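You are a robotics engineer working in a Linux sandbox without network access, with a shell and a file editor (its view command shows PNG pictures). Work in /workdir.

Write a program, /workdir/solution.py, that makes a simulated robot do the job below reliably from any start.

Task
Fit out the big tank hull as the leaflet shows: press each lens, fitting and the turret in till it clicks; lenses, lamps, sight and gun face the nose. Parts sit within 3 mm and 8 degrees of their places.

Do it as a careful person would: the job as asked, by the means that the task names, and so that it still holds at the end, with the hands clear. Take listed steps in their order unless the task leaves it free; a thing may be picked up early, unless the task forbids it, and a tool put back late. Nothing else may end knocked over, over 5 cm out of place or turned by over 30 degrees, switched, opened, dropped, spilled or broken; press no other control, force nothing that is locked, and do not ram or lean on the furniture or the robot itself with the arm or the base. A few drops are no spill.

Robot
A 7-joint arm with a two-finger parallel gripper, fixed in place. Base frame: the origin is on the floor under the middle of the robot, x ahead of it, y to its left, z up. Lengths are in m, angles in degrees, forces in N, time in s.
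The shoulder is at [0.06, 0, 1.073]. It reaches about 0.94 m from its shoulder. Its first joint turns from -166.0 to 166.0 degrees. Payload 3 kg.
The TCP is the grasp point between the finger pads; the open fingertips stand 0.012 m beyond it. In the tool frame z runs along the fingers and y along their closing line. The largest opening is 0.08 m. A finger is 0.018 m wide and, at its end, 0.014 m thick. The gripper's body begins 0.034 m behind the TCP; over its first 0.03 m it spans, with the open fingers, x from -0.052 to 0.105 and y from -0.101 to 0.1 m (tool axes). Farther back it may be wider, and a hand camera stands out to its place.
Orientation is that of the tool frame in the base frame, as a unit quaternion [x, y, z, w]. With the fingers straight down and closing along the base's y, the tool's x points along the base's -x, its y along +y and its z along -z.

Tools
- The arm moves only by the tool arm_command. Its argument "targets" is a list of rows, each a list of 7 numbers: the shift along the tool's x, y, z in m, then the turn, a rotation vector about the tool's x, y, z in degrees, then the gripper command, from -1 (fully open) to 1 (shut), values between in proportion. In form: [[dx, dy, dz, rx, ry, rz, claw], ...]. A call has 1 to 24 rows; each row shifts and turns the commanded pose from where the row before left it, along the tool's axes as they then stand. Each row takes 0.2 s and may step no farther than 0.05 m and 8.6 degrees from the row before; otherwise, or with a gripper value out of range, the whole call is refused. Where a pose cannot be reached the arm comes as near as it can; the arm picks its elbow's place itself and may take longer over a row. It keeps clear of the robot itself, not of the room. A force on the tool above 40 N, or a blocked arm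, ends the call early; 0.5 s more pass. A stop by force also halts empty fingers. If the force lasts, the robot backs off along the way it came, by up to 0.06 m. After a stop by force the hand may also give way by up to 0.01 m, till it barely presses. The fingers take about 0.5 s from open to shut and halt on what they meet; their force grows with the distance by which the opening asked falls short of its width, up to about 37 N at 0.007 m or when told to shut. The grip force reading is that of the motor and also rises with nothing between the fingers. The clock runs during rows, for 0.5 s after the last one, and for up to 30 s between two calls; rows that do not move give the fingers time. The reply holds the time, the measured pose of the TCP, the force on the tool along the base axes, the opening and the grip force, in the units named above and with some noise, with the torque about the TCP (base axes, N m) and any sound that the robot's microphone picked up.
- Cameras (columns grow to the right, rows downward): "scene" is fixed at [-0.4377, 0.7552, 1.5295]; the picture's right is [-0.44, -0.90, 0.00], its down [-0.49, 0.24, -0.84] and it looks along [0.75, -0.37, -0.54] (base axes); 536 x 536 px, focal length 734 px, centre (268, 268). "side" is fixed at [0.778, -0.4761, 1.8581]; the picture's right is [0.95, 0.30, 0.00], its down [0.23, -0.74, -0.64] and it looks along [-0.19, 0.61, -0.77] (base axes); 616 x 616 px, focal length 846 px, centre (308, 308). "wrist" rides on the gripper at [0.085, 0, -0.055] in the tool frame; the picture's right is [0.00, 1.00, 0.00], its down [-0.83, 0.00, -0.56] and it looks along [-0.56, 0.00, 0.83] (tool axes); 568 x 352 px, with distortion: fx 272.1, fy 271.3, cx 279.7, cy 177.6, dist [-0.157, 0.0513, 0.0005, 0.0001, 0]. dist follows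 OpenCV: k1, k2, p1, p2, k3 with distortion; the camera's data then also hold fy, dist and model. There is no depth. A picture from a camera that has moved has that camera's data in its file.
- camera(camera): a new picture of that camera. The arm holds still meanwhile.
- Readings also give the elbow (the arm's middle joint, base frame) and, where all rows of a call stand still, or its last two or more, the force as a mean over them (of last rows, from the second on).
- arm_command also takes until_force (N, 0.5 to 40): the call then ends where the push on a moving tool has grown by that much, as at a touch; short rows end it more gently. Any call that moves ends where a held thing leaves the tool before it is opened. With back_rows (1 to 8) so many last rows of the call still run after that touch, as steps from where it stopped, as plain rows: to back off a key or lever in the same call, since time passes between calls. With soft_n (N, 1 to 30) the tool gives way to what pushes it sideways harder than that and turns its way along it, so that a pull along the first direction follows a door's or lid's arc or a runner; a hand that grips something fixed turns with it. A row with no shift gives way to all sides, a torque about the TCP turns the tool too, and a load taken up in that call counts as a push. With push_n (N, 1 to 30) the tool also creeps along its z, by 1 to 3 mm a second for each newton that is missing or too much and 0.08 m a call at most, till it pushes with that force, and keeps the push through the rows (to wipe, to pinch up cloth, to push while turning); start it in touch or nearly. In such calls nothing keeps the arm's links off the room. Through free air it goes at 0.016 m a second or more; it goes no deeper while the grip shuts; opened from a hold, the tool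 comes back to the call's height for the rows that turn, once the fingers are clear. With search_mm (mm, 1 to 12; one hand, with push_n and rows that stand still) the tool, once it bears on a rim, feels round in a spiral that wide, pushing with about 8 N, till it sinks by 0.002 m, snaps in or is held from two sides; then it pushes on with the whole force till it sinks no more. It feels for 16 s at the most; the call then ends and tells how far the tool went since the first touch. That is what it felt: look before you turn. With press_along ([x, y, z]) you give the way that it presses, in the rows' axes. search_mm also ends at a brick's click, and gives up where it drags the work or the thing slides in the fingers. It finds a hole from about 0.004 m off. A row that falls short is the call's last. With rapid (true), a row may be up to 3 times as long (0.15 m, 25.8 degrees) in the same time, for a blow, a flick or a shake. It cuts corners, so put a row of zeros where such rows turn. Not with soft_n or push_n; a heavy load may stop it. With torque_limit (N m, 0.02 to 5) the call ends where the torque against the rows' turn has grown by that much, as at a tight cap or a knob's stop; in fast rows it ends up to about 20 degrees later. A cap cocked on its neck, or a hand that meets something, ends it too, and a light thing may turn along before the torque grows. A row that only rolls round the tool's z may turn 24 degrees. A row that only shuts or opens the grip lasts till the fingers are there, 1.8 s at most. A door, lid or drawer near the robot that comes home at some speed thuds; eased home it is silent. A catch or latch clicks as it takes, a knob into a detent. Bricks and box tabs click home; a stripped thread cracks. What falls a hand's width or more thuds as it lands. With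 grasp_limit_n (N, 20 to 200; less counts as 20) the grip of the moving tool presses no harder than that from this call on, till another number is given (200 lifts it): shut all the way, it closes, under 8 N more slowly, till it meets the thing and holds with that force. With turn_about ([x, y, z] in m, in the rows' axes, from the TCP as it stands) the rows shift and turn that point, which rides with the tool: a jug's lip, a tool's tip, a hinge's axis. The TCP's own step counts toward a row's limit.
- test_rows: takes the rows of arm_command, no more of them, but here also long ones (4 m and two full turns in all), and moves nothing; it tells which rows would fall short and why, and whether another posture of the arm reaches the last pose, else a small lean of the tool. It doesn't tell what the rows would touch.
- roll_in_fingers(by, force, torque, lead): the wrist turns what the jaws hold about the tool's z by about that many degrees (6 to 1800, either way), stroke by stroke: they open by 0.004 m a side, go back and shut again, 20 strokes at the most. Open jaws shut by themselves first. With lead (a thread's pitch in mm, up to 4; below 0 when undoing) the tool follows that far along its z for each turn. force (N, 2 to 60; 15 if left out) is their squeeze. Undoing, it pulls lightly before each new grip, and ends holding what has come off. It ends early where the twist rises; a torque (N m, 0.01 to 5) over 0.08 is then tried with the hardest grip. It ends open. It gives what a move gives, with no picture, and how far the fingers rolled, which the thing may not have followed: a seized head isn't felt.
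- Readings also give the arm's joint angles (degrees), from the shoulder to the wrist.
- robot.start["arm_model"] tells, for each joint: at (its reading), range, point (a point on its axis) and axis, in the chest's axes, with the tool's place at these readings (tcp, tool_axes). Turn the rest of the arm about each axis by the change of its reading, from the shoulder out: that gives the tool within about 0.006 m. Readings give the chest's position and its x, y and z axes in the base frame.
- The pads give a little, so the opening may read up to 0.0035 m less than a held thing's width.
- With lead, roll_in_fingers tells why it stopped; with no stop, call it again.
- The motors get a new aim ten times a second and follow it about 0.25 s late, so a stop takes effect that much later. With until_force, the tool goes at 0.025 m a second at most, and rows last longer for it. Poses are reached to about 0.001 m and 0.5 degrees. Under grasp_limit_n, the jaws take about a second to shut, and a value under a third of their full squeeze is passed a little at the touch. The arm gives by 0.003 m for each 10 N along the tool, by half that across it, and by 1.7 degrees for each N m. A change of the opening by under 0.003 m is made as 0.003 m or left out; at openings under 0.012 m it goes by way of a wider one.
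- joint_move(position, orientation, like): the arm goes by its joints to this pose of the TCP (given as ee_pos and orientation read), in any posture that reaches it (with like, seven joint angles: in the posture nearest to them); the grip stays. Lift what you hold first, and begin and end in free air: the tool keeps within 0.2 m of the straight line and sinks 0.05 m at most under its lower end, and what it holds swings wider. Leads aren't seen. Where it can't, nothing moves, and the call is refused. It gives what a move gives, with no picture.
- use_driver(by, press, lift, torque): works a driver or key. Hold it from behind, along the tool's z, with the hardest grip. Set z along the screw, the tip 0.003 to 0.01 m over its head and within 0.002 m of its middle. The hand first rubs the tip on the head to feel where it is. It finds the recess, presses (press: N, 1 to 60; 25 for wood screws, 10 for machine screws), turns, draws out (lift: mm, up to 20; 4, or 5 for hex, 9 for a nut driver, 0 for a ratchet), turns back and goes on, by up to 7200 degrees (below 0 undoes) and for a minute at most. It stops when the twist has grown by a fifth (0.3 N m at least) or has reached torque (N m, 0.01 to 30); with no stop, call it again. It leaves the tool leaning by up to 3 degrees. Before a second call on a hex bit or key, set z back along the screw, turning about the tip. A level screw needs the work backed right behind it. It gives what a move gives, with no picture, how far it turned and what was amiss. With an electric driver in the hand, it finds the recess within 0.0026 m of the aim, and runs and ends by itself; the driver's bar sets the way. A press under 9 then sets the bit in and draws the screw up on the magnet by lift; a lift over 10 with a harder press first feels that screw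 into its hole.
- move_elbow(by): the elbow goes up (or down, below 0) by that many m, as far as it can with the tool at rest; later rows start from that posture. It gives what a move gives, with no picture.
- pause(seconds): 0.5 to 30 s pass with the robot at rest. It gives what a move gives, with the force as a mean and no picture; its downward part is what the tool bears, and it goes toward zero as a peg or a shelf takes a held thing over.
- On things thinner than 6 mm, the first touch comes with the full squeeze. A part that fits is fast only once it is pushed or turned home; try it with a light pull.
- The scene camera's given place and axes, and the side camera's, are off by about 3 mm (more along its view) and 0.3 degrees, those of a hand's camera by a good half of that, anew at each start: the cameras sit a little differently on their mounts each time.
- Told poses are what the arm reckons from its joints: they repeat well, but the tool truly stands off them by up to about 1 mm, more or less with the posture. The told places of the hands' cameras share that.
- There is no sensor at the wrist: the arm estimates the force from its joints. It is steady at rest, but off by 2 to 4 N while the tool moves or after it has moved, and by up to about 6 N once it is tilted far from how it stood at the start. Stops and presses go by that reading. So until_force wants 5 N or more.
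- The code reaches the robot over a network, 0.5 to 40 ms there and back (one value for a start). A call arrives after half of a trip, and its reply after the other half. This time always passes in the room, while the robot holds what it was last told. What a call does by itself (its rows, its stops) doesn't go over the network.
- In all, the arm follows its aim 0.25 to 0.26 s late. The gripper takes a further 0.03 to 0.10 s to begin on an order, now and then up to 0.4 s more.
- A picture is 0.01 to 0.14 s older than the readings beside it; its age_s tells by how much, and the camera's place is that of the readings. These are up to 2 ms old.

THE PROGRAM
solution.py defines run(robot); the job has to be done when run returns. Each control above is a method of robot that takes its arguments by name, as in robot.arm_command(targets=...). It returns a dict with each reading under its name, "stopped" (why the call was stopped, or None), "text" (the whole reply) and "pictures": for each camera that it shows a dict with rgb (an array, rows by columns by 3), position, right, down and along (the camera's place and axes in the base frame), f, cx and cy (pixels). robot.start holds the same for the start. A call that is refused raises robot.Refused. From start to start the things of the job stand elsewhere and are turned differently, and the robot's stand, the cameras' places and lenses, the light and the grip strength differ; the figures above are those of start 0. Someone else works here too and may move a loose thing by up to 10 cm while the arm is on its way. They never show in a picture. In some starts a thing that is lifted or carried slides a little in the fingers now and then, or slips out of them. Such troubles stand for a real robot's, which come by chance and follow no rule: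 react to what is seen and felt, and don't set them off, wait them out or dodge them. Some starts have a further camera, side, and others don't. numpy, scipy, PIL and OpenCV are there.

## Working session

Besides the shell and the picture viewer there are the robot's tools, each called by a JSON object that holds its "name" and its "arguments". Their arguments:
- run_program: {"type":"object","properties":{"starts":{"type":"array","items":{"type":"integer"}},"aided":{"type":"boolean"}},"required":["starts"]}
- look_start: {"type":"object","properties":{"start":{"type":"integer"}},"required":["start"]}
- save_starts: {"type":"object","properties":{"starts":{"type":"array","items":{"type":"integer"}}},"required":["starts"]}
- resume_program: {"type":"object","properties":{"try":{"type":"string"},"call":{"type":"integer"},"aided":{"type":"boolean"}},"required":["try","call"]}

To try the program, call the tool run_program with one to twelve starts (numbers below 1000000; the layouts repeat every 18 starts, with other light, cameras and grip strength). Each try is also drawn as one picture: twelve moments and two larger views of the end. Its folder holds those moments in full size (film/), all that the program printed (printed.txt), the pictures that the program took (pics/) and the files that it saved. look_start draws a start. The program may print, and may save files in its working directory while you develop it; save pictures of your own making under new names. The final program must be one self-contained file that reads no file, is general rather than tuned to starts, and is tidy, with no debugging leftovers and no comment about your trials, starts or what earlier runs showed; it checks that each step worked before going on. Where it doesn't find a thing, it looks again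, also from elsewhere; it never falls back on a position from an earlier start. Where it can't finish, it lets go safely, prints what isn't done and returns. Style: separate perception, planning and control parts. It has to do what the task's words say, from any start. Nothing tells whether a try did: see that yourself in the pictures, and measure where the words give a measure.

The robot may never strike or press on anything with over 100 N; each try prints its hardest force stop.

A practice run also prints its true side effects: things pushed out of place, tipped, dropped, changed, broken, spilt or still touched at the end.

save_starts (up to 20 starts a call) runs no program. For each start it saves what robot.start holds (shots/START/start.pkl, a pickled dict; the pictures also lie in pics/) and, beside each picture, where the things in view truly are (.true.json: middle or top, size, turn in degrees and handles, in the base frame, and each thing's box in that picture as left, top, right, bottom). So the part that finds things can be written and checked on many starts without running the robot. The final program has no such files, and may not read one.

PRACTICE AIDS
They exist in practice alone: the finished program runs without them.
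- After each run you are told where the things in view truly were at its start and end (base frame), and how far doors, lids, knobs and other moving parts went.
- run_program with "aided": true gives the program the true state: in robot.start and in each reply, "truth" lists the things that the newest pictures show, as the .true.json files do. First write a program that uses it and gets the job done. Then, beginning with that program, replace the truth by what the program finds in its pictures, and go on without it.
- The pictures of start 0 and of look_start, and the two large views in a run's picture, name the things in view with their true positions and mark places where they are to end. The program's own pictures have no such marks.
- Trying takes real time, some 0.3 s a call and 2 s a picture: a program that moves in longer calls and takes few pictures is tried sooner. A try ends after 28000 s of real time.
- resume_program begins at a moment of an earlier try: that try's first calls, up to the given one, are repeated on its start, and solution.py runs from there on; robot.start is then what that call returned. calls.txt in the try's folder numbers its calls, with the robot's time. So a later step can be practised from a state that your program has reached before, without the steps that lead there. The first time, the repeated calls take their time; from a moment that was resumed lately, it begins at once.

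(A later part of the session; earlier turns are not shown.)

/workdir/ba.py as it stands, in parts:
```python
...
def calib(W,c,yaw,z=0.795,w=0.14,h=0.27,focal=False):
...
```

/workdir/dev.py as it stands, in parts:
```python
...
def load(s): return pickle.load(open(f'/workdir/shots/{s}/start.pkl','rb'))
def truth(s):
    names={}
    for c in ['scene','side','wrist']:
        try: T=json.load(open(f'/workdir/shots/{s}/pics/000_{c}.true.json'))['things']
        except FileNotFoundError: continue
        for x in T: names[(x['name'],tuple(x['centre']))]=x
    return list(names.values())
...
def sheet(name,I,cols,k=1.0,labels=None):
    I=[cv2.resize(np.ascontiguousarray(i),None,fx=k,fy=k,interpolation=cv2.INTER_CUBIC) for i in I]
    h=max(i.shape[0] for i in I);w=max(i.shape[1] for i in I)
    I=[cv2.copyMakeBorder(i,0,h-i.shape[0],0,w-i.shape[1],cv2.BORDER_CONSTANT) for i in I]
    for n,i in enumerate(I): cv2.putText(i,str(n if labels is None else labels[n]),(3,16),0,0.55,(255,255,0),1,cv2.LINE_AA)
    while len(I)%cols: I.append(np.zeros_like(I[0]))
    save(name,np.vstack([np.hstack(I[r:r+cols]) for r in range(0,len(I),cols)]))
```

View /workdir/v/a.png

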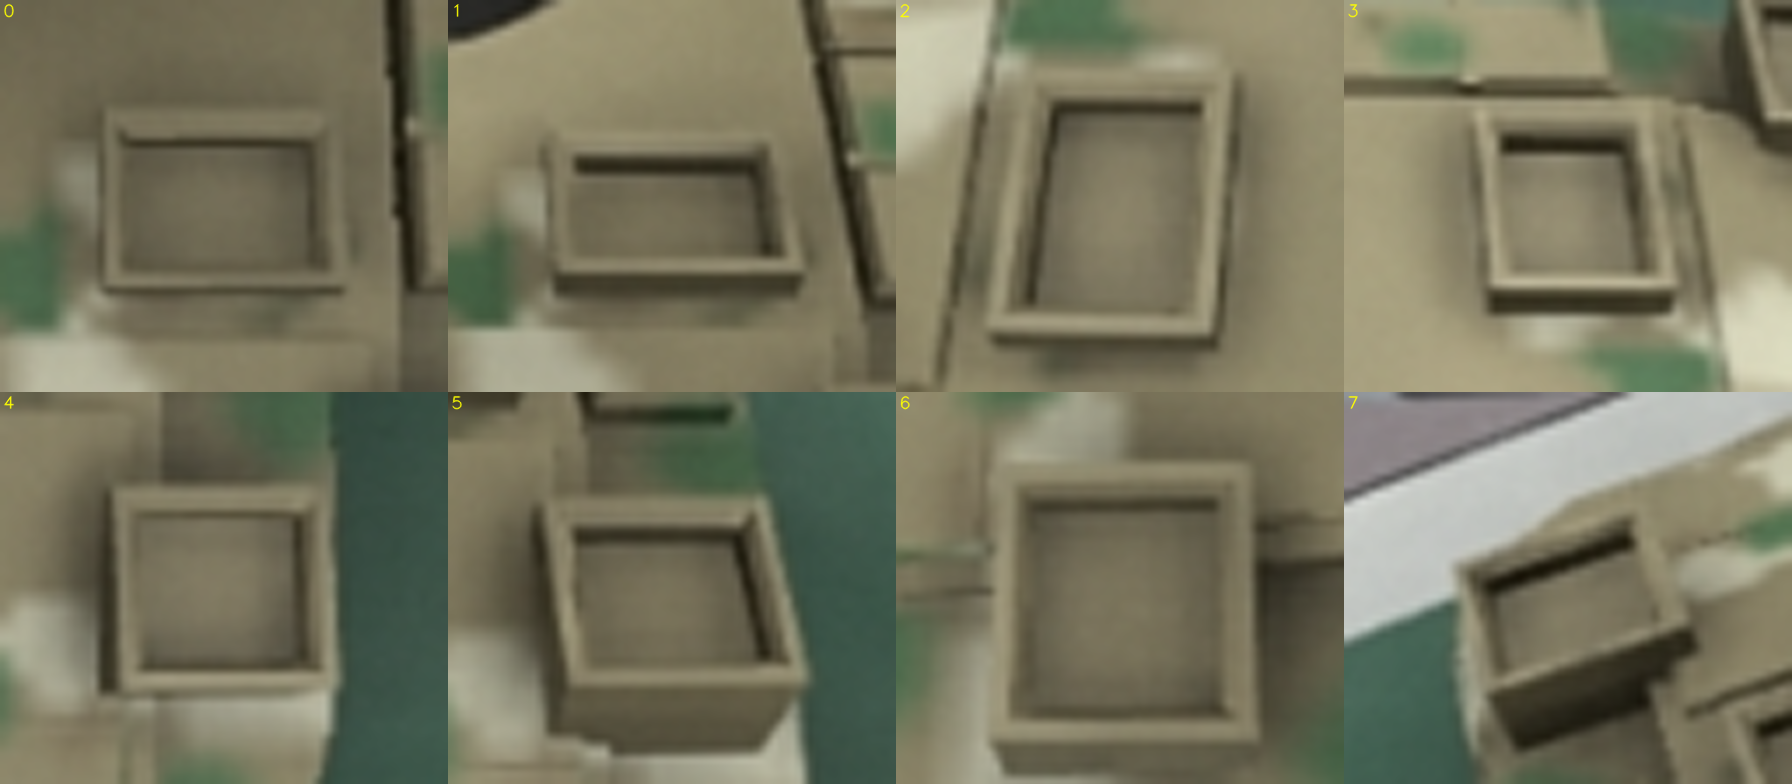

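```bash
cd /workdir; mkdir -p src; cat > src/10_geometry.py <<'E'
"""Fit out the big model tank: lenses, lamps, lockers, grilles, drums, turret, cupola, sight.

Parts of this file: geometry, the kit's dimensions, perception, planning, control, the job.
Lengths are in m and angles in degrees. A pose is a 4 x 4 matrix.
"""
import itertools
from dataclasses import dataclass, field

import cv2
import numpy as np
from scipy.spatial import ConvexHull
from scipy.spatial.transform import Rotation

MM = 0.001
X, Y, Z = np.eye(3)


# ======================================================================== geometry

def turn(axis, degrees):
    return Rotation.from_rotvec(np.asarray(axis, float) * degrees, degrees=True).as_matrix()


def turn_vector(rotation):
    return Rotation.from_matrix(rotation).as_rotvec(degrees=True)


def make_pose(place=(0, 0, 0), rotation=None):
    pose = np.eye(4)
    pose[:3, 3] = place
    if rotation is not None:
        pose[:3, :3] = rotation
    return pose


def inverse(pose):
    return make_pose(-pose[:3, :3].T @ pose[:3, 3], pose[:3, :3].T)


def apply(pose, points):
    return np.asarray(points, float) @ pose[:3, :3].T + pose[:3, 3]


def shifted(pose, shift):
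    return make_pose(pose[:3, 3] + shift, pose[:3, :3])


def unit(vector):
    vector = np.asarray(vector, float)
    return vector / np.maximum(np.linalg.norm(vector, axis=-1, keepdims=True), 1e-12)


def heading(vector):
    return float(np.degrees(np.arctan2(vector[1], vector[0])))


def wrap(degrees):
    return (degrees + 180.0) % 360.0 - 180.0


def difference(a, b):
    """Distance and angle between two poses."""
    return (float(np.linalg.norm(a[:3, 3] - b[:3, 3])),
            float(np.linalg.norm(turn_vector(a[:3, :3].T @ b[:3, :3]))))


def between(a, b, share):
    rotation = a[:3, :3] @ turn(turn_vector(a[:3, :3].T @ b[:3, :3]), share)
    return make_pose(a[:3, 3] + share * (b[:3, 3] - a[:3, 3]), rotation)


def pointing_down(yaw, lean=0.0):
    """Tool axes: fingers down, the hand camera looking toward yaw, the fingertips leant that way."""
    return turn(Z, yaw) @ turn(Y, -lean) @ np.diag([-1.0, 1.0, -1.0])

E
cat > src/30_edges.py <<'E'

# ======================================================================== perception: pictures and edge models

class Picture:
    """An image with its camera model. For the hand camera, tool and opening tell where the hand was."""

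    def __init__(self, data, pose=None, tool=None, opening=0.08):
        self.rgb = np.asarray(data["rgb"], np.float32)
        if pose is None:
            axes = np.stack([data["right"], data["down"], data["along"]], axis=1)
            pose = make_pose(data["position"], Rotation.from_matrix(axes).as_matrix())
        self.pose, self.tool, self.opening = pose, tool, opening
        self.focal = np.array([data["f"], data.get("fy", data["f"])], float)
        self.centre = np.array([data["cx"], data["cy"]], float) - 0.5
        self.dist = np.asarray(data.get("dist", np.zeros(5)), float)
        self.size = np.array(self.rgb.shape[1::-1])

    @property
    def eye(self):
        return self.pose[:3, 3]

    def _distort(self, x, y):
        k1, k2, p1, p2, k3 = self.dist
        r2 = x * x + y * y
        gain = 1 + r2 * (k1 + r2 * (k2 + r2 * k3))
        return (x * gain + 2 * p1 * x * y + p2 * (r2 + 2 * x * x),
                y * gain + p1 * (r2 + 2 * y * y) + 2 * p2 * x * y)

    def project(self, points):
        local = (points - self.eye) @ self.pose[:3, :3]
        depth = np.maximum(local[..., 2], 1e-3)
        x, y = self._distort(np.clip(local[..., 0] / depth, -3, 3), np.clip(local[..., 1] / depth, -3, 3))
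        return np.stack([x, y], axis=-1) * self.focal + self.centre

    def rays(self, pixels):
        seen = (np.asarray(pixels, float) - self.centre) / self.focal
        ideal = seen.copy()
        for _ in range(15):
            ideal += seen - np.stack(self._distort(ideal[..., 0], ideal[..., 1]), axis=-1)
        return unit(np.concatenate([ideal, np.ones_like(ideal[..., :1])], axis=-1) @ self.pose[:3, :3].T)

    def on_level(self, pixels, height):
        rays = self.rays(pixels)
        return self.eye + rays * ((height - self.eye[2]) / np.minimum(rays[..., 2], -1e-3))[..., None]

    def inside(self, pixels, margin=3):
        return np.all((pixels > margin) & (pixels < self.size - 1 - margin), axis=-1)

    def colours(self, pixels):
        flat = np.ascontiguousarray(pixels, np.float32).reshape(-1, 2)
        grid = np.resize(flat, (-(-len(flat) // 512) * 512, 2)).reshape(-1, 512, 2)
        found = cv2.remap(self.rgb, grid, None, cv2.INTER_CUBIC, borderMode=cv2.BORDER_REPLICATE)
        return found.reshape(-1, 3)[:len(flat)].reshape(pixels.shape[:-1] + (3,))

    def behind_fingers(self, points, margin=0.6 * MM):
        """Which points the fingers hide from the hand camera."""
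        hidden = np.zeros(points.shape[:-1], bool)
        if self.tool is not None:
            to_tool = inverse(self.tool)
            eye, local = apply(to_tool, self.eye), apply(to_tool, points)
            for low, high in finger_boxes(self.opening):
                hidden |= sight_crosses_box(eye, local, low - margin, high + margin)
        return hidden

    def shows(self, points):
        return self.inside(self.project(points)) & ~self.behind_fingers(points)


def sight_crosses_box(eye, points, low, high):
    step = points - eye
    step = np.where(np.abs(step) < 1e-9, 1e-9, step)
    a, b = (low - eye) / step, (high - eye) / step
    enter, leave = np.minimum(a, b).max(axis=-1), np.maximum(a, b).min(axis=-1)
    return (enter < leave) & (enter < 1.0) & (leave > 0.0)


class Edges:
    """Short straight pieces of a thing's edges.

    faces holds the normals on both sides: a piece shows if one faces the eye, or, on a rounded
    surface (outline), if only one does. bright points to the lighter side where that is known.
    """

    def __init__(self):
        self.ends, self.faces = np.zeros((0, 2, 3)), np.zeros((0, 2, 3))
        self.bright, self.outline = np.zeros((0, 3)), np.zeros(0, bool)

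    def add(self, a, b, faces=(Z, Z), bright=(0, 0, 0), outline=False, piece=4 * MM, trim=0.7 * MM):
        a, b = np.asarray(a, float), np.asarray(b, float)
        a, b = a + trim * unit(b - a), b - trim * unit(b - a)
        count = max(1, round(np.linalg.norm(b - a) / piece))
        points = np.linspace(a, b, count + 1)
        self.ends = np.concatenate([self.ends, np.stack([points[:-1], points[1:]], axis=1)])
        self.faces = np.concatenate([self.faces, np.tile(unit(faces), (count, 1, 1))])
        self.bright = np.concatenate([self.bright, np.tile(bright, (count, 1))])
        self.outline = np.concatenate([self.outline, np.full(count, outline)])
        return self

    def showing(self, picture, pose, blocks=()):
        """Indices of the pieces that the picture can show; blocks are (pose, low, high) of things in the way."""
        ends = apply(pose, self.ends)
        middle = ends.mean(axis=1)
        toward = unit(picture.eye - middle)
        facing = np.einsum("nfk,nk->nf", self.faces @ pose[:3, :3].T, toward)
        seen = np.where(self.outline, facing.prod(axis=1) < 0, facing.max(axis=1) > 0.08)
        seen &= np.abs((unit(ends[:, 1] - ends[:, 0]) * toward).sum(axis=1)) < 0.93
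        seen &= picture.shows(ends).all(axis=1)
        for block_pose, low, high in blocks:
            back = inverse(block_pose)
            seen &= ~sight_crosses_box(apply(back, picture.eye), apply(back, middle), low, high)
        return np.flatnonzero(seen)


class EdgeScan:
    """How strong an edge the picture has at each offset across the pieces of a posed model."""

    STEP = 0.5

    def __init__(self, picture, edges, pose, reach, blocks=()):
        self.picture = picture
        self.index = edges.showing(picture, pose, blocks)
        ends = apply(pose, edges.ends[self.index])
        self.points = ends.mean(axis=1)
        self.pixels = picture.project(self.points)
        half = 0.5 * (picture.project(ends[:, 1]) - picture.project(ends[:, 0]))
        self.normal = unit(half)[:, ::-1] * [1, -1]
        self.offsets = np.arange(-reach, reach + 0.01, self.STEP)
        if not len(self.index):
            self.strength = np.zeros((0, len(self.offsets)))
            return
        across = np.arange(-reach - self.STEP, reach + self.STEP + 0.01, self.STEP)
        along = np.linspace(-0.8, 0.8, 5)
        grid = (self.pixels[:, None, None] + across[None, :, None, None] * self.normal[:, None, None]
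                + along[None, None, :, None] * half[:, None, None])
        profile = np.log(np.maximum(picture.colours(grid).mean(axis=2), 0.0) + 40.0)
        slope = (profile[:, 2:] - profile[:, :-2]) / (2 * self.STEP)
        bright = edges.bright[self.index] @ pose[:3, :3].T
        side = np.sign(((picture.project(self.points + MM * bright) - self.pixels) * self.normal).sum(axis=1))
        self.strength = np.where(side[:, None] == 0, np.sqrt((slope ** 2).mean(axis=2)),
                                 np.maximum(side[:, None] * slope.mean(axis=2), 0.0))

    def motion(self, moved_points):
        """Offsets across the pieces, in pixels, were their middles at moved_points."""
        return ((self.picture.project(moved_points) - self.pixels) * self.normal).sum(axis=-1)

    def peaks(self, width):
        """For each piece the offset and the strength of the best edge near it."""
        s = self.strength
        is_peak = (s[:, 1:-1] >= s[:, :-2]) & (s[:, 1:-1] > s[:, 2:])
        merit = is_peak * clarity(s[:, 1:-1]) * np.exp(-0.5 * (self.offsets[1:-1] / width) ** 2)
        best, rows = merit.argmax(axis=1) + 1, np.arange(len(s))
        left, top, right = s[rows, best - 1], s[rows, best], s[rows, best + 1]
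        fine = np.clip(0.5 * (right - left) / np.maximum(2 * top - left - right, 1e-9), -1, 1)
        return self.offsets[best] + self.STEP * fine, top * (merit[rows, best - 1] > 0)


def clarity(strength):
    """Edge strength squeezed to 0..1, so that faint edges count beside strong ones."""
    return strength / (strength + 0.04)


@dataclass
class Fit:
    pose: np.ndarray
    support: float      # share of the model's visible pieces that lie on an edge of the picture
    pieces: int


def fit_edges(pictures, edges, guess, spread, axes=np.eye(3), blocks=(), search=True):
    """The pose near guess that lays the model's edges on those of the pictures.

    spread holds how far off the guess may be: three shifts and three turns along the given axes.
    """
    spread = np.maximum(np.asarray(spread, float), 1e-7)
    random = np.random.default_rng(0)

    def posed(state):
        change = state * spread
        return make_pose(guess[:3, 3] + axes @ change[:3], turn(axes @ change[3:], 1.0) @ guess[:3, :3])

    def scan(state, reach):
        pose = posed(state)
        scans = [EdgeScan(picture, edges, pose, reach, blocks) for picture in pictures]
        nudges = [posed(state + 0.01 * way) @ inverse(pose) for way in np.eye(6)]
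        slopes = [np.stack([s.motion(apply(nudge, s.points)) / 0.01 for nudge in nudges], axis=1) for s in scans]
        return scans, np.concatenate(slopes)

    state = np.zeros(6)
    for scale in (1.0, 0.35) if search else ():
        _, slope = scan(state, 1.0)
        if len(slope) < 4:
            return Fit(guess, 0.0, 0)
        reach = float(np.clip(np.ceil(2.5 * scale * np.linalg.norm(slope, axis=1).max()), 3, 40))
        scans, slope = scan(state, reach)
        table = clarity(np.concatenate([s.strength for s in scans])).astype(np.float32)
        state = state + best_shift(table, slope / EdgeScan.STEP, state, scale, random)

    for width in (1.5, 1.0, 0.8, 0.8):
        scans, slope = scan(state, 3.0)
        if len(slope) < 4:
            return Fit(guess, 0.0, 0)
        offset, strength = map(np.concatenate, zip(*(s.peaks(width) for s in scans)))
        step = np.zeros(6)
        for _ in range(4):
            miss = offset - slope @ step
            weight = clarity(strength) ** 2 / (1 + (miss / (0.5 * width)) ** 2) ** 2 / 0.3 ** 2
            step = np.linalg.solve((slope.T * weight) @ slope + np.eye(6), (slope.T * weight) @ offset - state)
        state = state + step
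    on_edge = (np.abs(offset - slope @ step) < 0.8) & (strength > 0.015)
    return Fit(posed(state), float(on_edge.mean()), len(on_edge))


def best_shift(table, slope, state, scale, random):
    """Search, from coarse to fine, for the change of state that gathers most edge strength."""
    rows, middle = np.arange(len(table)), table.shape[1] // 2
    typical = max(float(np.median(np.linalg.norm(slope, axis=1))), 1e-3)
    seeds = np.zeros((1, 6))
    for radius in 1.2 * scale * 0.55 ** np.arange(6):
        blur = max(0.25 * radius * typical, 0.8)
        soft = cv2.GaussianBlur(table, (2 * int(3 * blur) + 1, 1), blur)
        tries = seeds[random.integers(len(seeds), size=1500)] + radius * random.normal(size=(1500, 6))
        tries = np.concatenate([seeds, tries])
        columns = np.clip(np.rint(tries @ slope.T).astype(int) + middle, 0, table.shape[1] - 1)
        merit = soft[rows, columns].mean(axis=1) - 0.002 * ((state + tries) ** 2).sum(axis=1)
        seeds = tries[np.argsort(-merit)[:20]]
    return seeds[0]

E
cat > build.sh <<'E'
#!/bin/bash
cd /workdir; cat src/*.py > lib.py; cat lib.py "$@" > solution.py
E
chmod +x build.sh
cat > src/20_kit.py <<'E'

def finger_boxes(opening):
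    """Boxes (low, high) in the tool frame that enclose the fingers."""
    boxes = []
    for side in (1, -1):
        for inner, outer, top, bottom, half in ((0, 13, -7, 11.6, 9), (7, 20, -14, -7, 10), (12, 27, -36, -14, 11)):
            y = sorted(side * (opening / 2 + d * MM) for d in (inner, outer))
            boxes.append((np.array([-half * MM, y[0], top * MM]), np.array([half * MM, y[1], bottom * MM])))
    return boxes
E
./build.sh
cat > pfit.py <<'E'
# parametric model fitting (development only)
from lib import *
import dev,pickle,glob
np.set_printoptions(suppress=True,precision=2,linewidth=170)
def pfit(items,x,sig,widths=(3,2,1.5,1,.8,.8,.8),verbose=True):
    """items(x)-> list of (picture,edges,pose); pictures fixed"""
    x=np.array(x,float);x0=x.copy();sig=np.array(sig,float)
    for w in widths:
        it=items(x);sc=[EdgeScan(p,e,T,max(3,2.5*w)//1) for p,e,T in it]
        J=[]
        for k in range(len(x)):
            y=x.copy();y[k]+=0.003*sig[k]
            cols=[]
            for s,(p,e,T),(p0,e0,T0) in zip(sc,items(y),it):
                cols.append(s.motion(apply(T,e.ends[s.index]).mean(1))/0.003 if len(e.ends)==len(e0.ends) else np.zeros(len(s.index)))
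            J.append(np.concatenate(cols))
        J=np.array(J).T
        off,st=map(np.concatenate,zip(*(s.peaks(w) for s in sc)))
        d=np.zeros(len(x))
        for _ in range(5):
            m=off-J@d;W=clarity(st)**2/(1+(m/(.5*w))**2)**2/.09
            H=(J.T*W)@J+np.eye(len(x));d=np.linalg.solve(H,(J.T*W)@off-(x-x0)/sig)
        x=x+d*sig
    if verbose: print('n',len(m),'med',np.median(abs(m)).round(3),'inl',((abs(m)<.8)&(st>.015)).mean().round(2))
    return x,np.sqrt(np.diag(np.linalg.inv(H)))*sig
def overlay(p,items,k=6,pad=8,box=None):
    segs=[]
    for e,T in items:
        i=e.showing(p,T); segs.append(p.project(apply(T,e.ends[i])))
    S=np.concatenate(segs)
    if box is None:
        if not len(S): return np.zeros((50,50,3),np.uint8)
        lo=np.maximum(S.reshape(-1,2).min(0)-pad,0).astype(int);hi=(S.reshape(-1,2).max(0)+pad).astype(int)
    else: lo,hi=np.array(box[:2]),np.array(box[2:])
    im=cv2.resize(p.rgb[lo[1]:hi[1],lo[0]:hi[0]].astype(np.uint8),None,fx=k,fy=k,interpolation=cv2.INTER_CUBIC)
    for a,b in ((S-lo+.5)*k-.5)*16: cv2.line(im,tuple(a.astype(int)),tuple(((a+3*b)/4).astype(int)),(255,0,255),1,cv2.LINE_AA,4)
    return im
A=np.radians(34.2);M0=make_pose([0.085,0,-0.055],np.array([[0,1,0],[-np.cos(A),0,-np.sin(A)],[-np.sin(A),0,np.cos(A)]]).T)
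def dpose(d): return make_pose(np.array(d[:3])*MM,turn(d[3:6],1))
E
cat > f1.py <<'E'
from pfit import *
def fingers(g,w):
    xn,xf,z0,z1,t,to=np.array(g)*MM;e=Edges()
    for s in (1,-1):
        y=lambda d:s*(w/2+d)
        e.add([xn,y(t),z0],[xn,y(t),z1],(X,X),s*Y,trim=1.5*MM,piece=3.3*MM)
        e.add([xn,y(t),z0],[xf,y(t),z0],(-Z,-Z),s*Y,trim=1.5*MM,piece=3.3*MM)
        e.add([xn,y(.002),z1],[xn,y(t),z1],(X,X),Z,piece=2*MM)
        e.add([xf,y(.002),z0],[xf,y(t),z0],(-Z,-Z),-X,piece=2*MM)
    return e
if __name__=='__main__':
    D=[dev.load(int(f.split('/')[1])) for f in sorted(glob.glob('shots/*'))]
    P=[(Picture(d['pictures']['wrist'],np.eye(4)),d['opening'],i) for i,d in enumerate(D)]
    n=len(D)
    for j,s in enumerate((3,6)):
        st,L=pickle.load(open(f'runs/006_start{s}/log.pkl','rb'))
        for o,p,t in L[10:16]: P.append((Picture(p,np.eye(4)),o['opening'],n+j))
    n+=2
    g=[9,-9,-7,11.5,7.6,13];E=[]
    for i in range(n):
        p,w,_=[q for q in P if q[2]==i][0]
        e=fingers(g,w);e.ends=apply(inverse(M0),e.ends);e.faces=e.faces@M0[:3,:3];e.bright=e.bright@M0[:3,:3]
        f=fit_edges([p],e,np.eye(4),[.002]*3+[.2]*3);E.append(np.r_[f.pose[:3,3]/MM,turn_vector(f.pose[:3,:3])])
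    def items(x):
        F={w:fingers(x[:6],w) for w in set(q[1] for q in P)}
        return [(p,F[w],dpose(x[6+6*i:12+6*i])@inverse(M0)) for p,w,i in P]
    x,s=pfit(items,np.r_[g,np.ravel(E)],np.r_[[2]*6,[1.7,1.7,1.7,.17,.17,.17]*n],widths=(1.5,1,.8,.8))
    print(x[:6],s[:6]);E=x[6:].reshape(-1,6);print(E.mean(0),E.std(0));print(E[-2:]);
    it=items(x);dev.sheet('a',[overlay(it[i][0],[it[i][1:]],k=4,box=(110,225,250,325)) for i in (0,1,2,3,4,5)],3)
E
python3 f1.py
```

```text
n 840 med 0.137 inl 0.75
[  8.61 -10.06  -6.67  12.     7.92  13.  ] [0.37 0.38 0.37 0.39 0.03 2.  ]
[ 0.42 -2.57 -1.11 -0.01  0.    0.02] [0.73 0.87 1.82 0.04 0.06 0.08]
[[-0.57 -1.78 -4.26  0.03 -0.02  0.09]
 [ 0.8  -3.07 -1.57  0.05  0.18  0.04]]
```

View /workdir/v/a.png

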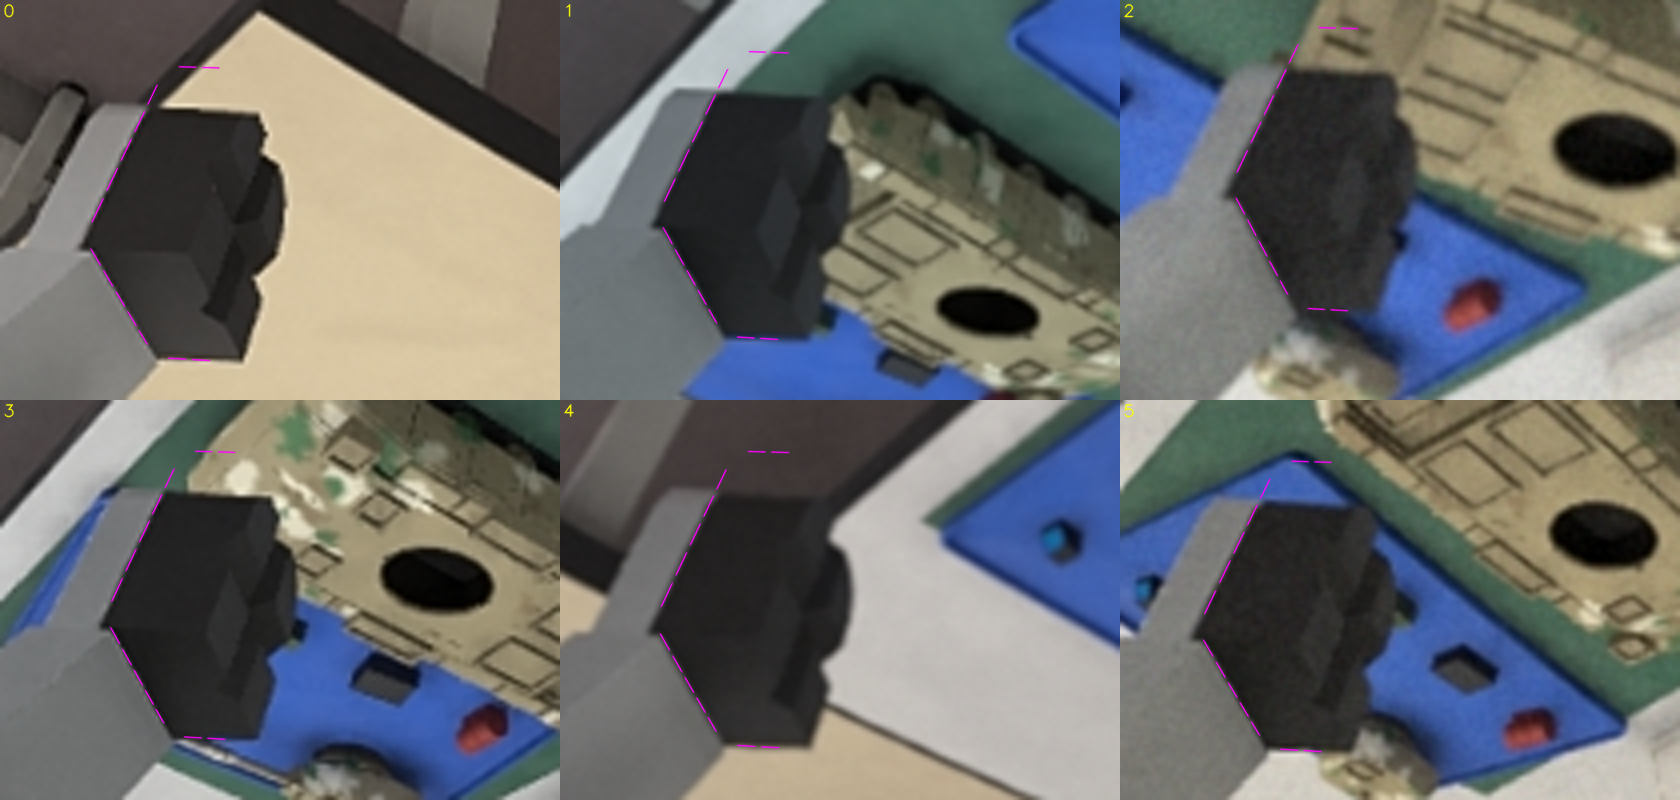

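{"name": "save_starts", "arguments": {"starts": [18,19,20,21,22,23,24,25,26,27,28,29,30,31,32,33,34,35,36,37]}}

```text
shots/18: start.pkl, pics/000_scene.true.json, pics/000_wrist.true.json, pics/000_side.true.json
shots/19: start.pkl, pics/000_scene.true.json, pics/000_wrist.true.json, pics/000_side.true.json
shots/20: start.pkl, pics/000_scene.true.json, pics/000_wrist.true.json, pics/000_side.true.json
shots/21: start.pkl, pics/000_scene.true.json, pics/000_wrist.true.json, pics/000_side.true.json
shots/22: start.pkl, pics/000_scene.true.json, pics/000_wrist.true.json, pics/000_side.true.json
shots/23: start.pkl, pics/000_scene.true.json, pics/000_wrist.true.json, pics/000_side.true.json
shots/24: start.pkl, pics/000_scene.true.json, pics/000_wrist.true.json, pics/000_side.true.json
shots/25: start.pkl, pics/000_scene.true.json, pics/000_wrist.true.json, pics/000_side.true.json
shots/26: start.pkl, pics/000_scene.true.json, pics/000_wrist.true.json, pics/000_side.true.json
shots/27: start.pkl, pics/000_scene.true.json, pics/000_wrist.true.json, pics/000_side.true.json
shots/28: start.pkl, pics/000_scene.true.json, pics/000_wrist.true.json, pics/000_side.true.json
shots/29: start.pkl, pics/000_scene.true.json, pics/000_wrist.true.json, pics/000_side.true.json
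shots/30: start.pkl, pics/000_scene.true.json, pics/000_wrist.true.json, pics/000_side.true.json
shots/31: start.pkl, pics/000_scene.true.json, pics/000_wrist.true.json, pics/000_side.true.json
shots/32: start.pkl, pics/000_scene.true.json, pics/000_wrist.true.json, pics/000_side.true.json
shots/33: start.pkl, pics/000_scene.true.json, pics/000_wrist.true.json, pics/000_side.true.json
shots/34: start.pkl, pics/000_scene.true.json, pics/000_wrist.true.json, pics/000_side.true.json
shots/35: start.pkl, pics/000_scene.true.json, pics/000_wrist.true.json, pics/000_side.true.json
shots/36: start.pkl, pics/000_scene.true.json, pics/000_wrist.true.json, pics/000_side.true.json
shots/37: start.pkl, pics/000_scene.true.json, pics/000_wrist.true.json, pics/000_side.true.json
```

{"name": "save_starts", "arguments": {"starts": [38,39,40,41,42,43,44,45,46,47,48,49,50,51,52,53,54,55,56,57]}}

```text
shots/38: start.pkl, pics/000_scene.true.json, pics/000_wrist.true.json, pics/000_side.true.json
shots/39: start.pkl, pics/000_scene.true.json, pics/000_wrist.true.json, pics/000_side.true.json
shots/40: start.pkl, pics/000_scene.true.json, pics/000_wrist.true.json, pics/000_side.true.json
shots/41: start.pkl, pics/000_scene.true.json, pics/000_wrist.true.json, pics/000_side.true.json
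shots/42: start.pkl, pics/000_scene.true.json, pics/000_wrist.true.json, pics/000_side.true.json
shots/43: start.pkl, pics/000_scene.true.json, pics/000_wrist.true.json, pics/000_side.true.json
shots/44: start.pkl, pics/000_scene.true.json, pics/000_wrist.true.json, pics/000_side.true.json
shots/45: start.pkl, pics/000_scene.true.json, pics/000_wrist.true.json, pics/000_side.true.json
shots/46: start.pkl, pics/000_scene.true.json, pics/000_wrist.true.json, pics/000_side.true.json
shots/47: start.pkl, pics/000_scene.true.json, pics/000_wrist.true.json, pics/000_side.true.json
shots/48: start.pkl, pics/000_scene.true.json, pics/000_wrist.true.json, pics/000_side.true.json
shots/49: start.pkl, pics/000_scene.true.json, pics/000_wrist.true.json, pics/000_side.true.json
shots/50: start.pkl, pics/000_scene.true.json, pics/000_wrist.true.json, pics/000_side.true.json
shots/51: start.pkl, pics/000_scene.true.json, pics/000_wrist.true.json, pics/000_side.true.json
shots/52: start.pkl, pics/000_scene.true.json, pics/000_wrist.true.json, pics/000_side.true.json
shots/53: start.pkl, pics/000_scene.true.json, pics/000_wrist.true.json, pics/000_side.true.json
shots/54: start.pkl, pics/000_scene.true.json, pics/000_wrist.true.json, pics/000_side.true.json
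shots/55: start.pkl, pics/000_scene.true.json, pics/000_wrist.true.json, pics/000_side.true.json
shots/56: start.pkl, pics/000_scene.true.json, pics/000_wrist.true.json, pics/000_side.true.json
shots/57: start.pkl, pics/000_scene.true.json, pics/000_wrist.true.json, pics/000_side.true.json
```

```bash
cd /workdir; python3 - <<'E'
s=open('src/30_edges.py').read()
s=s.replace("""        profile = np.log(np.maximum(picture.colours(grid).mean(axis=2), 0.0) + 40.0)
        slope = (profile[:, 2:] - profile[:, :-2]) / (2 * self.STEP)
""","""        profile = picture.colours(grid).mean(axis=2)
        level = profile.mean(axis=(1, 2), keepdims=True) + 40.0
        slope = (profile[:, 2:] - profile[:, :-2]) / (2 * self.STEP * level)
""")
open('src/30_edges.py','w').write(s)
E
./build.sh; sed -i 's/g=\[9,-9,-7,11.5,7.6,13\]/g=[8.8,-8.8,-9.3,8.4,8,13]/' f1.py; sed -i 's/print(E\[-2:\]);/print(E[-2:]);print([(i,E[k]) for k,i in enumerate(sorted(glob.glob("shots\/*"))) if i in ("shots\/8","shots\/3","shots\/6")]);/' f1.py; time python3 f1.py; python3 -c "
from dev import *
print([s for s in range(58) if 'side' not in load(s)['pictures']])
print(set((load(s)['pictures']['wrist']['f'],load(s)['pictures']['wrist']['rgb'].shape) for s in range(58)))
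for s in (0,18,36,54): print([(x['centre'],x['yaw']) for x in truth(s) if 'hull' in x['name'] or 'turret' in x['name']],load(s)['ee_pos'],load(s)['pictures']['scene']['position'])"
```

```text
n 1820 med 0.09 inl 0.81
[  8.85 -10.07  -9.28   8.46   8.    13.  ] [0.22 0.23 0.22 0.23 0.03 2.  ]
[ 0.18 -3.52  1.25  0.04 -0.    0.01] [0.91 1.03 2.13 0.03 0.06 0.09]
[[-0.57 -3.02 -2.03  0.06 -0.03  0.08]
 [ 0.84 -4.29  0.6   0.09  0.16  0.03]]
[('shots/3', array([-0.56, -3.04, -1.99,  0.02, -0.04,  0.05])), ('shots/6', array([ 1.12, -4.25,  0.61,  0.08,  0.06,  0.09])), ('shots/8', array([-0.7 , -4.98,  4.41,  0.08,  0.02,  0.07]))]
[]
{(272.1, (352, 568, 3))}
[([0.57, 0.363, 0.769], -37.0), ([0.822, 0.16, 0.767], -45.0)] [0.4688, -0.1053, 1.0146] [-0.4377  0.7552  1.5295]
[([0.57, 0.363, 0.769], -37.0), ([0.822, 0.16, 0.767], -45.0)] [0.3451, 0.4056, 1.0032] [0.2595 0.3848 1.7506]
[([0.57, 0.363, 0.769], -37.0), ([0.822, 0.16, 0.767], -45.0)] [0.4993, -0.066, 1.082] [-0.1023  0.5134  1.4689]
[([0.57, 0.363, 0.769], -37.0), ([0.822, 0.16, 0.767], -45.0)] [0.4741, 0.2165, 1.0843] [-0.0325  0.456   1.5603]
real	0m9.991s
user	0m10.265s
sys	0m0.360s
```

```bash
cd /workdir; sed -i 's/def pfit(items,x,sig,widths=(3,2,1.5,1,.8,.8,.8),verbose=True):/def pfit(items,x,sig,widths=(3,2,1.5,1,.8,.8,.8),verbose=True,x0=None):/; s/x0=x.copy();sig/x0=x.copy() if x0 is None else np.array(x0,float);sig/' pfit.py
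sed -i 's/g=\[8.8,-8.8,-9.3,8.4,8,13\]/g=[10.8,-7.9,-6.3,11.5,8,13]/; s/widths=(1.5,1,.8,.8))/widths=(1.5,1,.8,.8),x0=np.r_[g,np.zeros(6*n)])/' f1.py; python3 f1.py; python3 -c "
from ba import *
np.set_printoptions(suppress=True,precision=2,linewidth=170)
for s,c,y in ((3,[0.609,0.222],-47),(6,[0.635,-0.21],-79)):
    st,L=pickle.load(open(f'runs/006_start{s}/log.pkl','rb'))
    W=[l[1] for l in L[:11]]
    C,d,E,X=calib(W,c,y); print(E.std(0)); pickle.dump((C,d),open(f'cal6_{s}.pkl','wb'))
    W2=[]
    for o,p,t in L[:11]:
        q=dict(p);q['position']=np.array(o['ee_pos'])+Rot.from_quat(o['orientation']).as_matrix()@[0.085,0,-0.055];W2.append(q)
    C,d,E,X=calib(W2,c,y); print(E.std(0))
"
```

```text
n 1820 med 0.089 inl 0.81
[11.15 -7.76 -6.1  11.68  7.99 13.  ] [0.22 0.23 0.22 0.23 0.03 2.  ]
[ 0.14 -0.01 -0.   -0.01  0.    0.01] [0.86 1.03 2.12 0.03 0.05 0.08]
[[-0.59  0.59 -3.34  0.01 -0.02  0.07]
 [ 0.83 -0.65 -0.72  0.06  0.17  0.04]]
[('shots/3', array([-0.61,  0.58, -3.29, -0.02, -0.02,  0.04])), ('shots/6', array([ 1.09, -0.65, -0.7 ,  0.03,  0.07,  0.1 ])), ('shots/8', array([-0.71, -1.39,  3.1 ,  0.02,  0.02,  0.06]))]
pts 156 obs 1058 med 0.11747294954258228 handeye [ 0.6  -0.29  2.86 -0.09  0.1  -0.1   0.  ]
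[0.3  0.25 0.36 0.02 0.03 0.06]
pts 157 obs 1039 med 0.12054809343572015 handeye [ 0.65 -0.29  2.58 -0.09  0.09 -0.06  0.  ]
[0.26 0.21 0.39 0.02 0.03 0.06]
pts 245 obs 1628 med 0.12189135743438226 handeye [-0.7   0.71  1.17  0.01 -0.11 -0.11  0.  ]
[0.19 0.2  0.24 0.02 0.02 0.09]
pts 263 obs 1743 med 0.1176875182330478 handeye [-0.8   0.76  0.86  0.01 -0.09 -0.14  0.  ]
[0.19 0.21 0.31 0.02 0.02 0.09]
```

View /workdir/v/a.png

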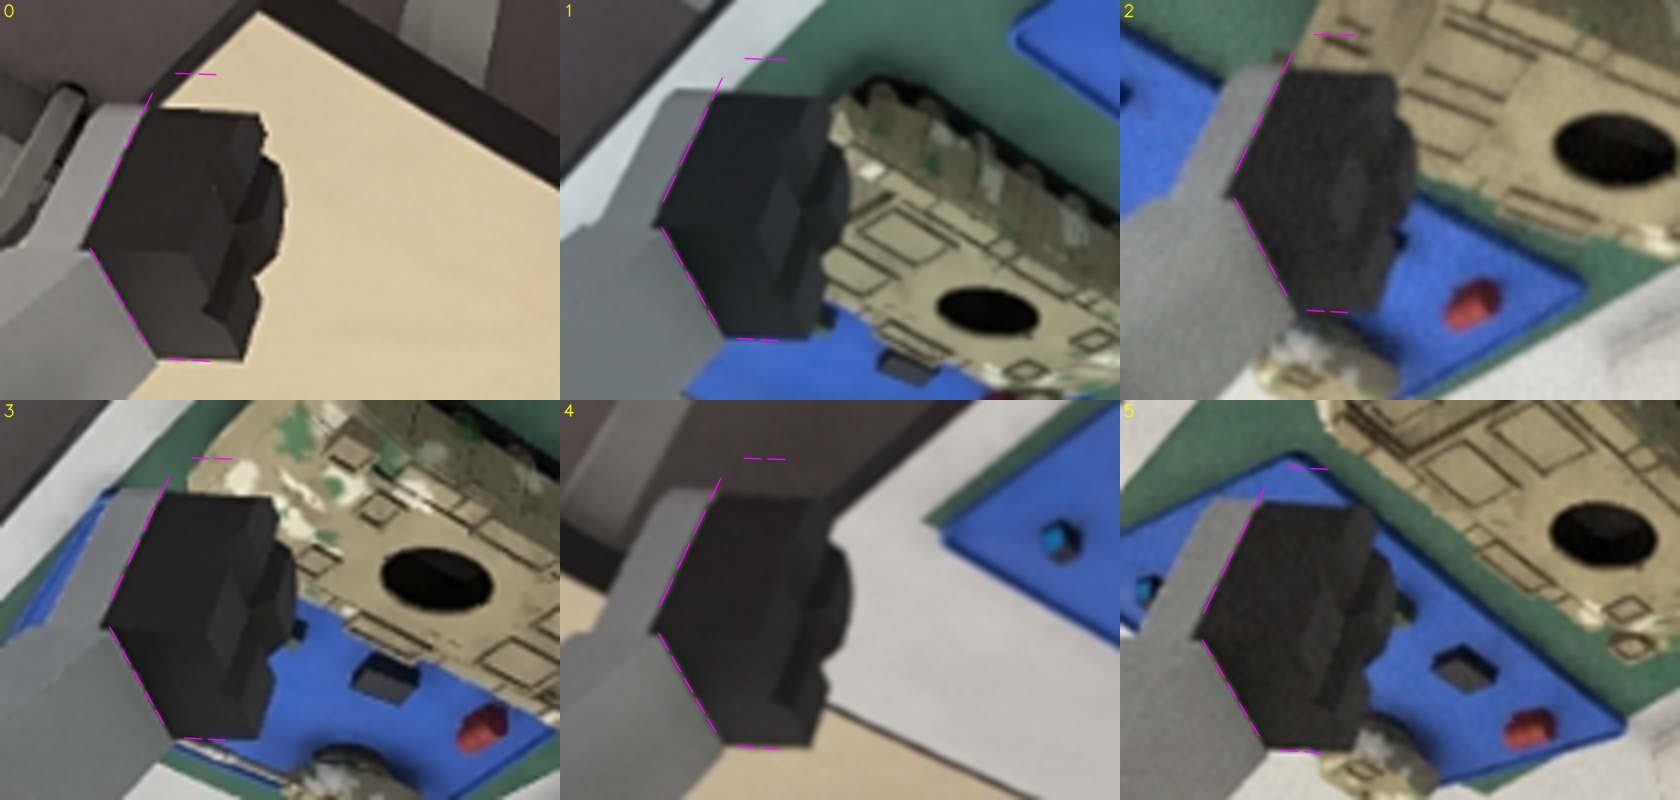

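```bash
cd /workdir; sed -i 's/g=\[10.8,-7.9,-6.3,11.5,8,13\]/g=[11.1,-7.8,-6.1,7.8,8,13]/' f1.py; python3 f1.py | head -3; cat > h1.py <<'E'
from pfit import *
def calpics(f,opening=0.08):
    C,d=pickle.load(open(f,'rb'));out=[]
    for p in C:
        q=dict(p);q['cx']+=.5;q['cy']+=.5;P=Picture(q);P.tool=P.pose@inverse(M0@dpose(d));out.append(P)
    return out
def rim(e,cx,cy,a,b,w,z,dz,n=None):
    for half,zz,sg in (((a+w,b+w),z,-1),((a,b),z-dz,1)):
        for d,t,h,l in ((X,Y,half[0],half[1]),(Y,X,half[1],half[0])):
            for s in (1,-1):
                c=np.array([cx,cy,zz])+s*d*h
                n=unit(Z*w*0.5-s*d*dz) if sg>0 else Z
                e.add(c-t*l,c+t*l,(n,n),sg*s*d,piece=2*l/max(2,round((n_[0][0 if t is X else 1])/4.5)),trim=1.0*MM)
n_=[None]
S0=np.array([[26,-56.5,8.5,6,2,797,1.2],[46,-85,7.5,6.5,2,797,1.2],[50.3,-1.3,6.5,18.5,2,797,1.2],[22,59,13.5,16.5,2,797,1.2],[21.3,104,13,7,2,790,1.2]])
def hull(S,hole):
    e=Edges()
    for r,r0 in zip(S,S0):
        n_[0]=2*r0[2:4]
        for s in (1,-1): rim(e,s*r[0]*MM,r[1]*MM,r[2]*MM,r[3]*MM,r[4]*MM,(r[5]-797)*MM,r[6]*MM)
    cy,r,z=hole*MM
    for a in np.arange(0,360,12):
        if abs(a+6-270)<13: continue
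        u,v=turn(Z,a)@X,turn(Z,a+12)@X
        e.add(u*r+[0,cy,z-.797],v*r+[0,cy,z-.797],(Z,Z),u,piece=1)
    return e
if __name__=='__main__':
    runs=[(calpics('cal4.pkl'),[506.2,318.6,797,-50]),(calpics('cal6_3.pkl'),[609,221,797,-47]),(calpics('cal6_6.pkl'),[634,-210,797,-79])]
    h0=np.array([-8.7,25.5,793]);e=hull(S0,h0);T=[]
    for P,x in runs:
        f=fit_edges(P,e,make_pose(np.array(x[:3])*MM,turn(Z,x[3])),[.002,.002,.001,.1,.1,1]);print(f.support,f.pose[:3,3]*1e3,turn_vector(f.pose[:3,:3]));T.append(f.pose)
    def items(x):
        e=hull(x[:35].reshape(5,7),x[35:38])
        return [(p,e,T[i]@dpose(x[38+6*i:44+6*i])) for i,(P,_) in enumerate(runs) for p in P]
    x,s=pfit(items,np.r_[S0.ravel(),h0,np.zeros(18)],np.r_[np.ones(38),[.3,.3,.3,.1,.1,.1]*3],widths=(1.5,1.5,1,.8,.8))
    print(x[:35].reshape(5,7),x[35:38],x[38:].reshape(3,6))
    it=items(x);dev.sheet('a',[overlay(it[i][0],[it[i][1:]],k=3,box=(130,20,430,300)) for i in (4,7)],2)
E
time python3 h1.py
```

```text
n 1680 med 0.074 inl 0.97
[11.17 -7.74 -6.1   7.48  7.99 13.  ] [0.22 0.23 0.22 0.22 0.03 2.  ]
[ 0.14  0.   -0.   -0.    0.    0.01] [0.86 1.   2.12 0.04 0.06 0.08]
0.7047387606318347 [506.24 318.53 796.93] [  0.02   0.09 -49.78]
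0.6540800810947796 [608.89 220.21 797.33] [  0.11  -0.09 -46.77]
0.6722065967783175 [ 633.15 -210.06  797.16] [  0.26  -0.22 -79.36]
n 14131 med 0.204 inl 0.89
[[ 26.04 -57.01   8.61   6.12   1.97 797.33   1.61]
 [ 46.08 -85.06   7.65   6.86   2.   796.66   1.65]
 [ 50.42  -0.95   6.78  18.76   1.84 797.3    1.78]
 [ 22.03  59.06  13.72  16.71   1.89 796.97   1.69]
 [ 21.03 104.06  13.6    7.55   2.1  789.44   1.38]] [ -8.6   26.04 792.4 ] [[-0.01 -0.02 -0.06  0.06 -0.06  0.01]
 [-0.01 -0.15  0.03  0.12  0.02  0.01]
 [ 0.    0.17 -0.05 -0.04  0.04  0.02]]
real	0m5.713s
user	0m7.883s
sys	0m0.482s
```

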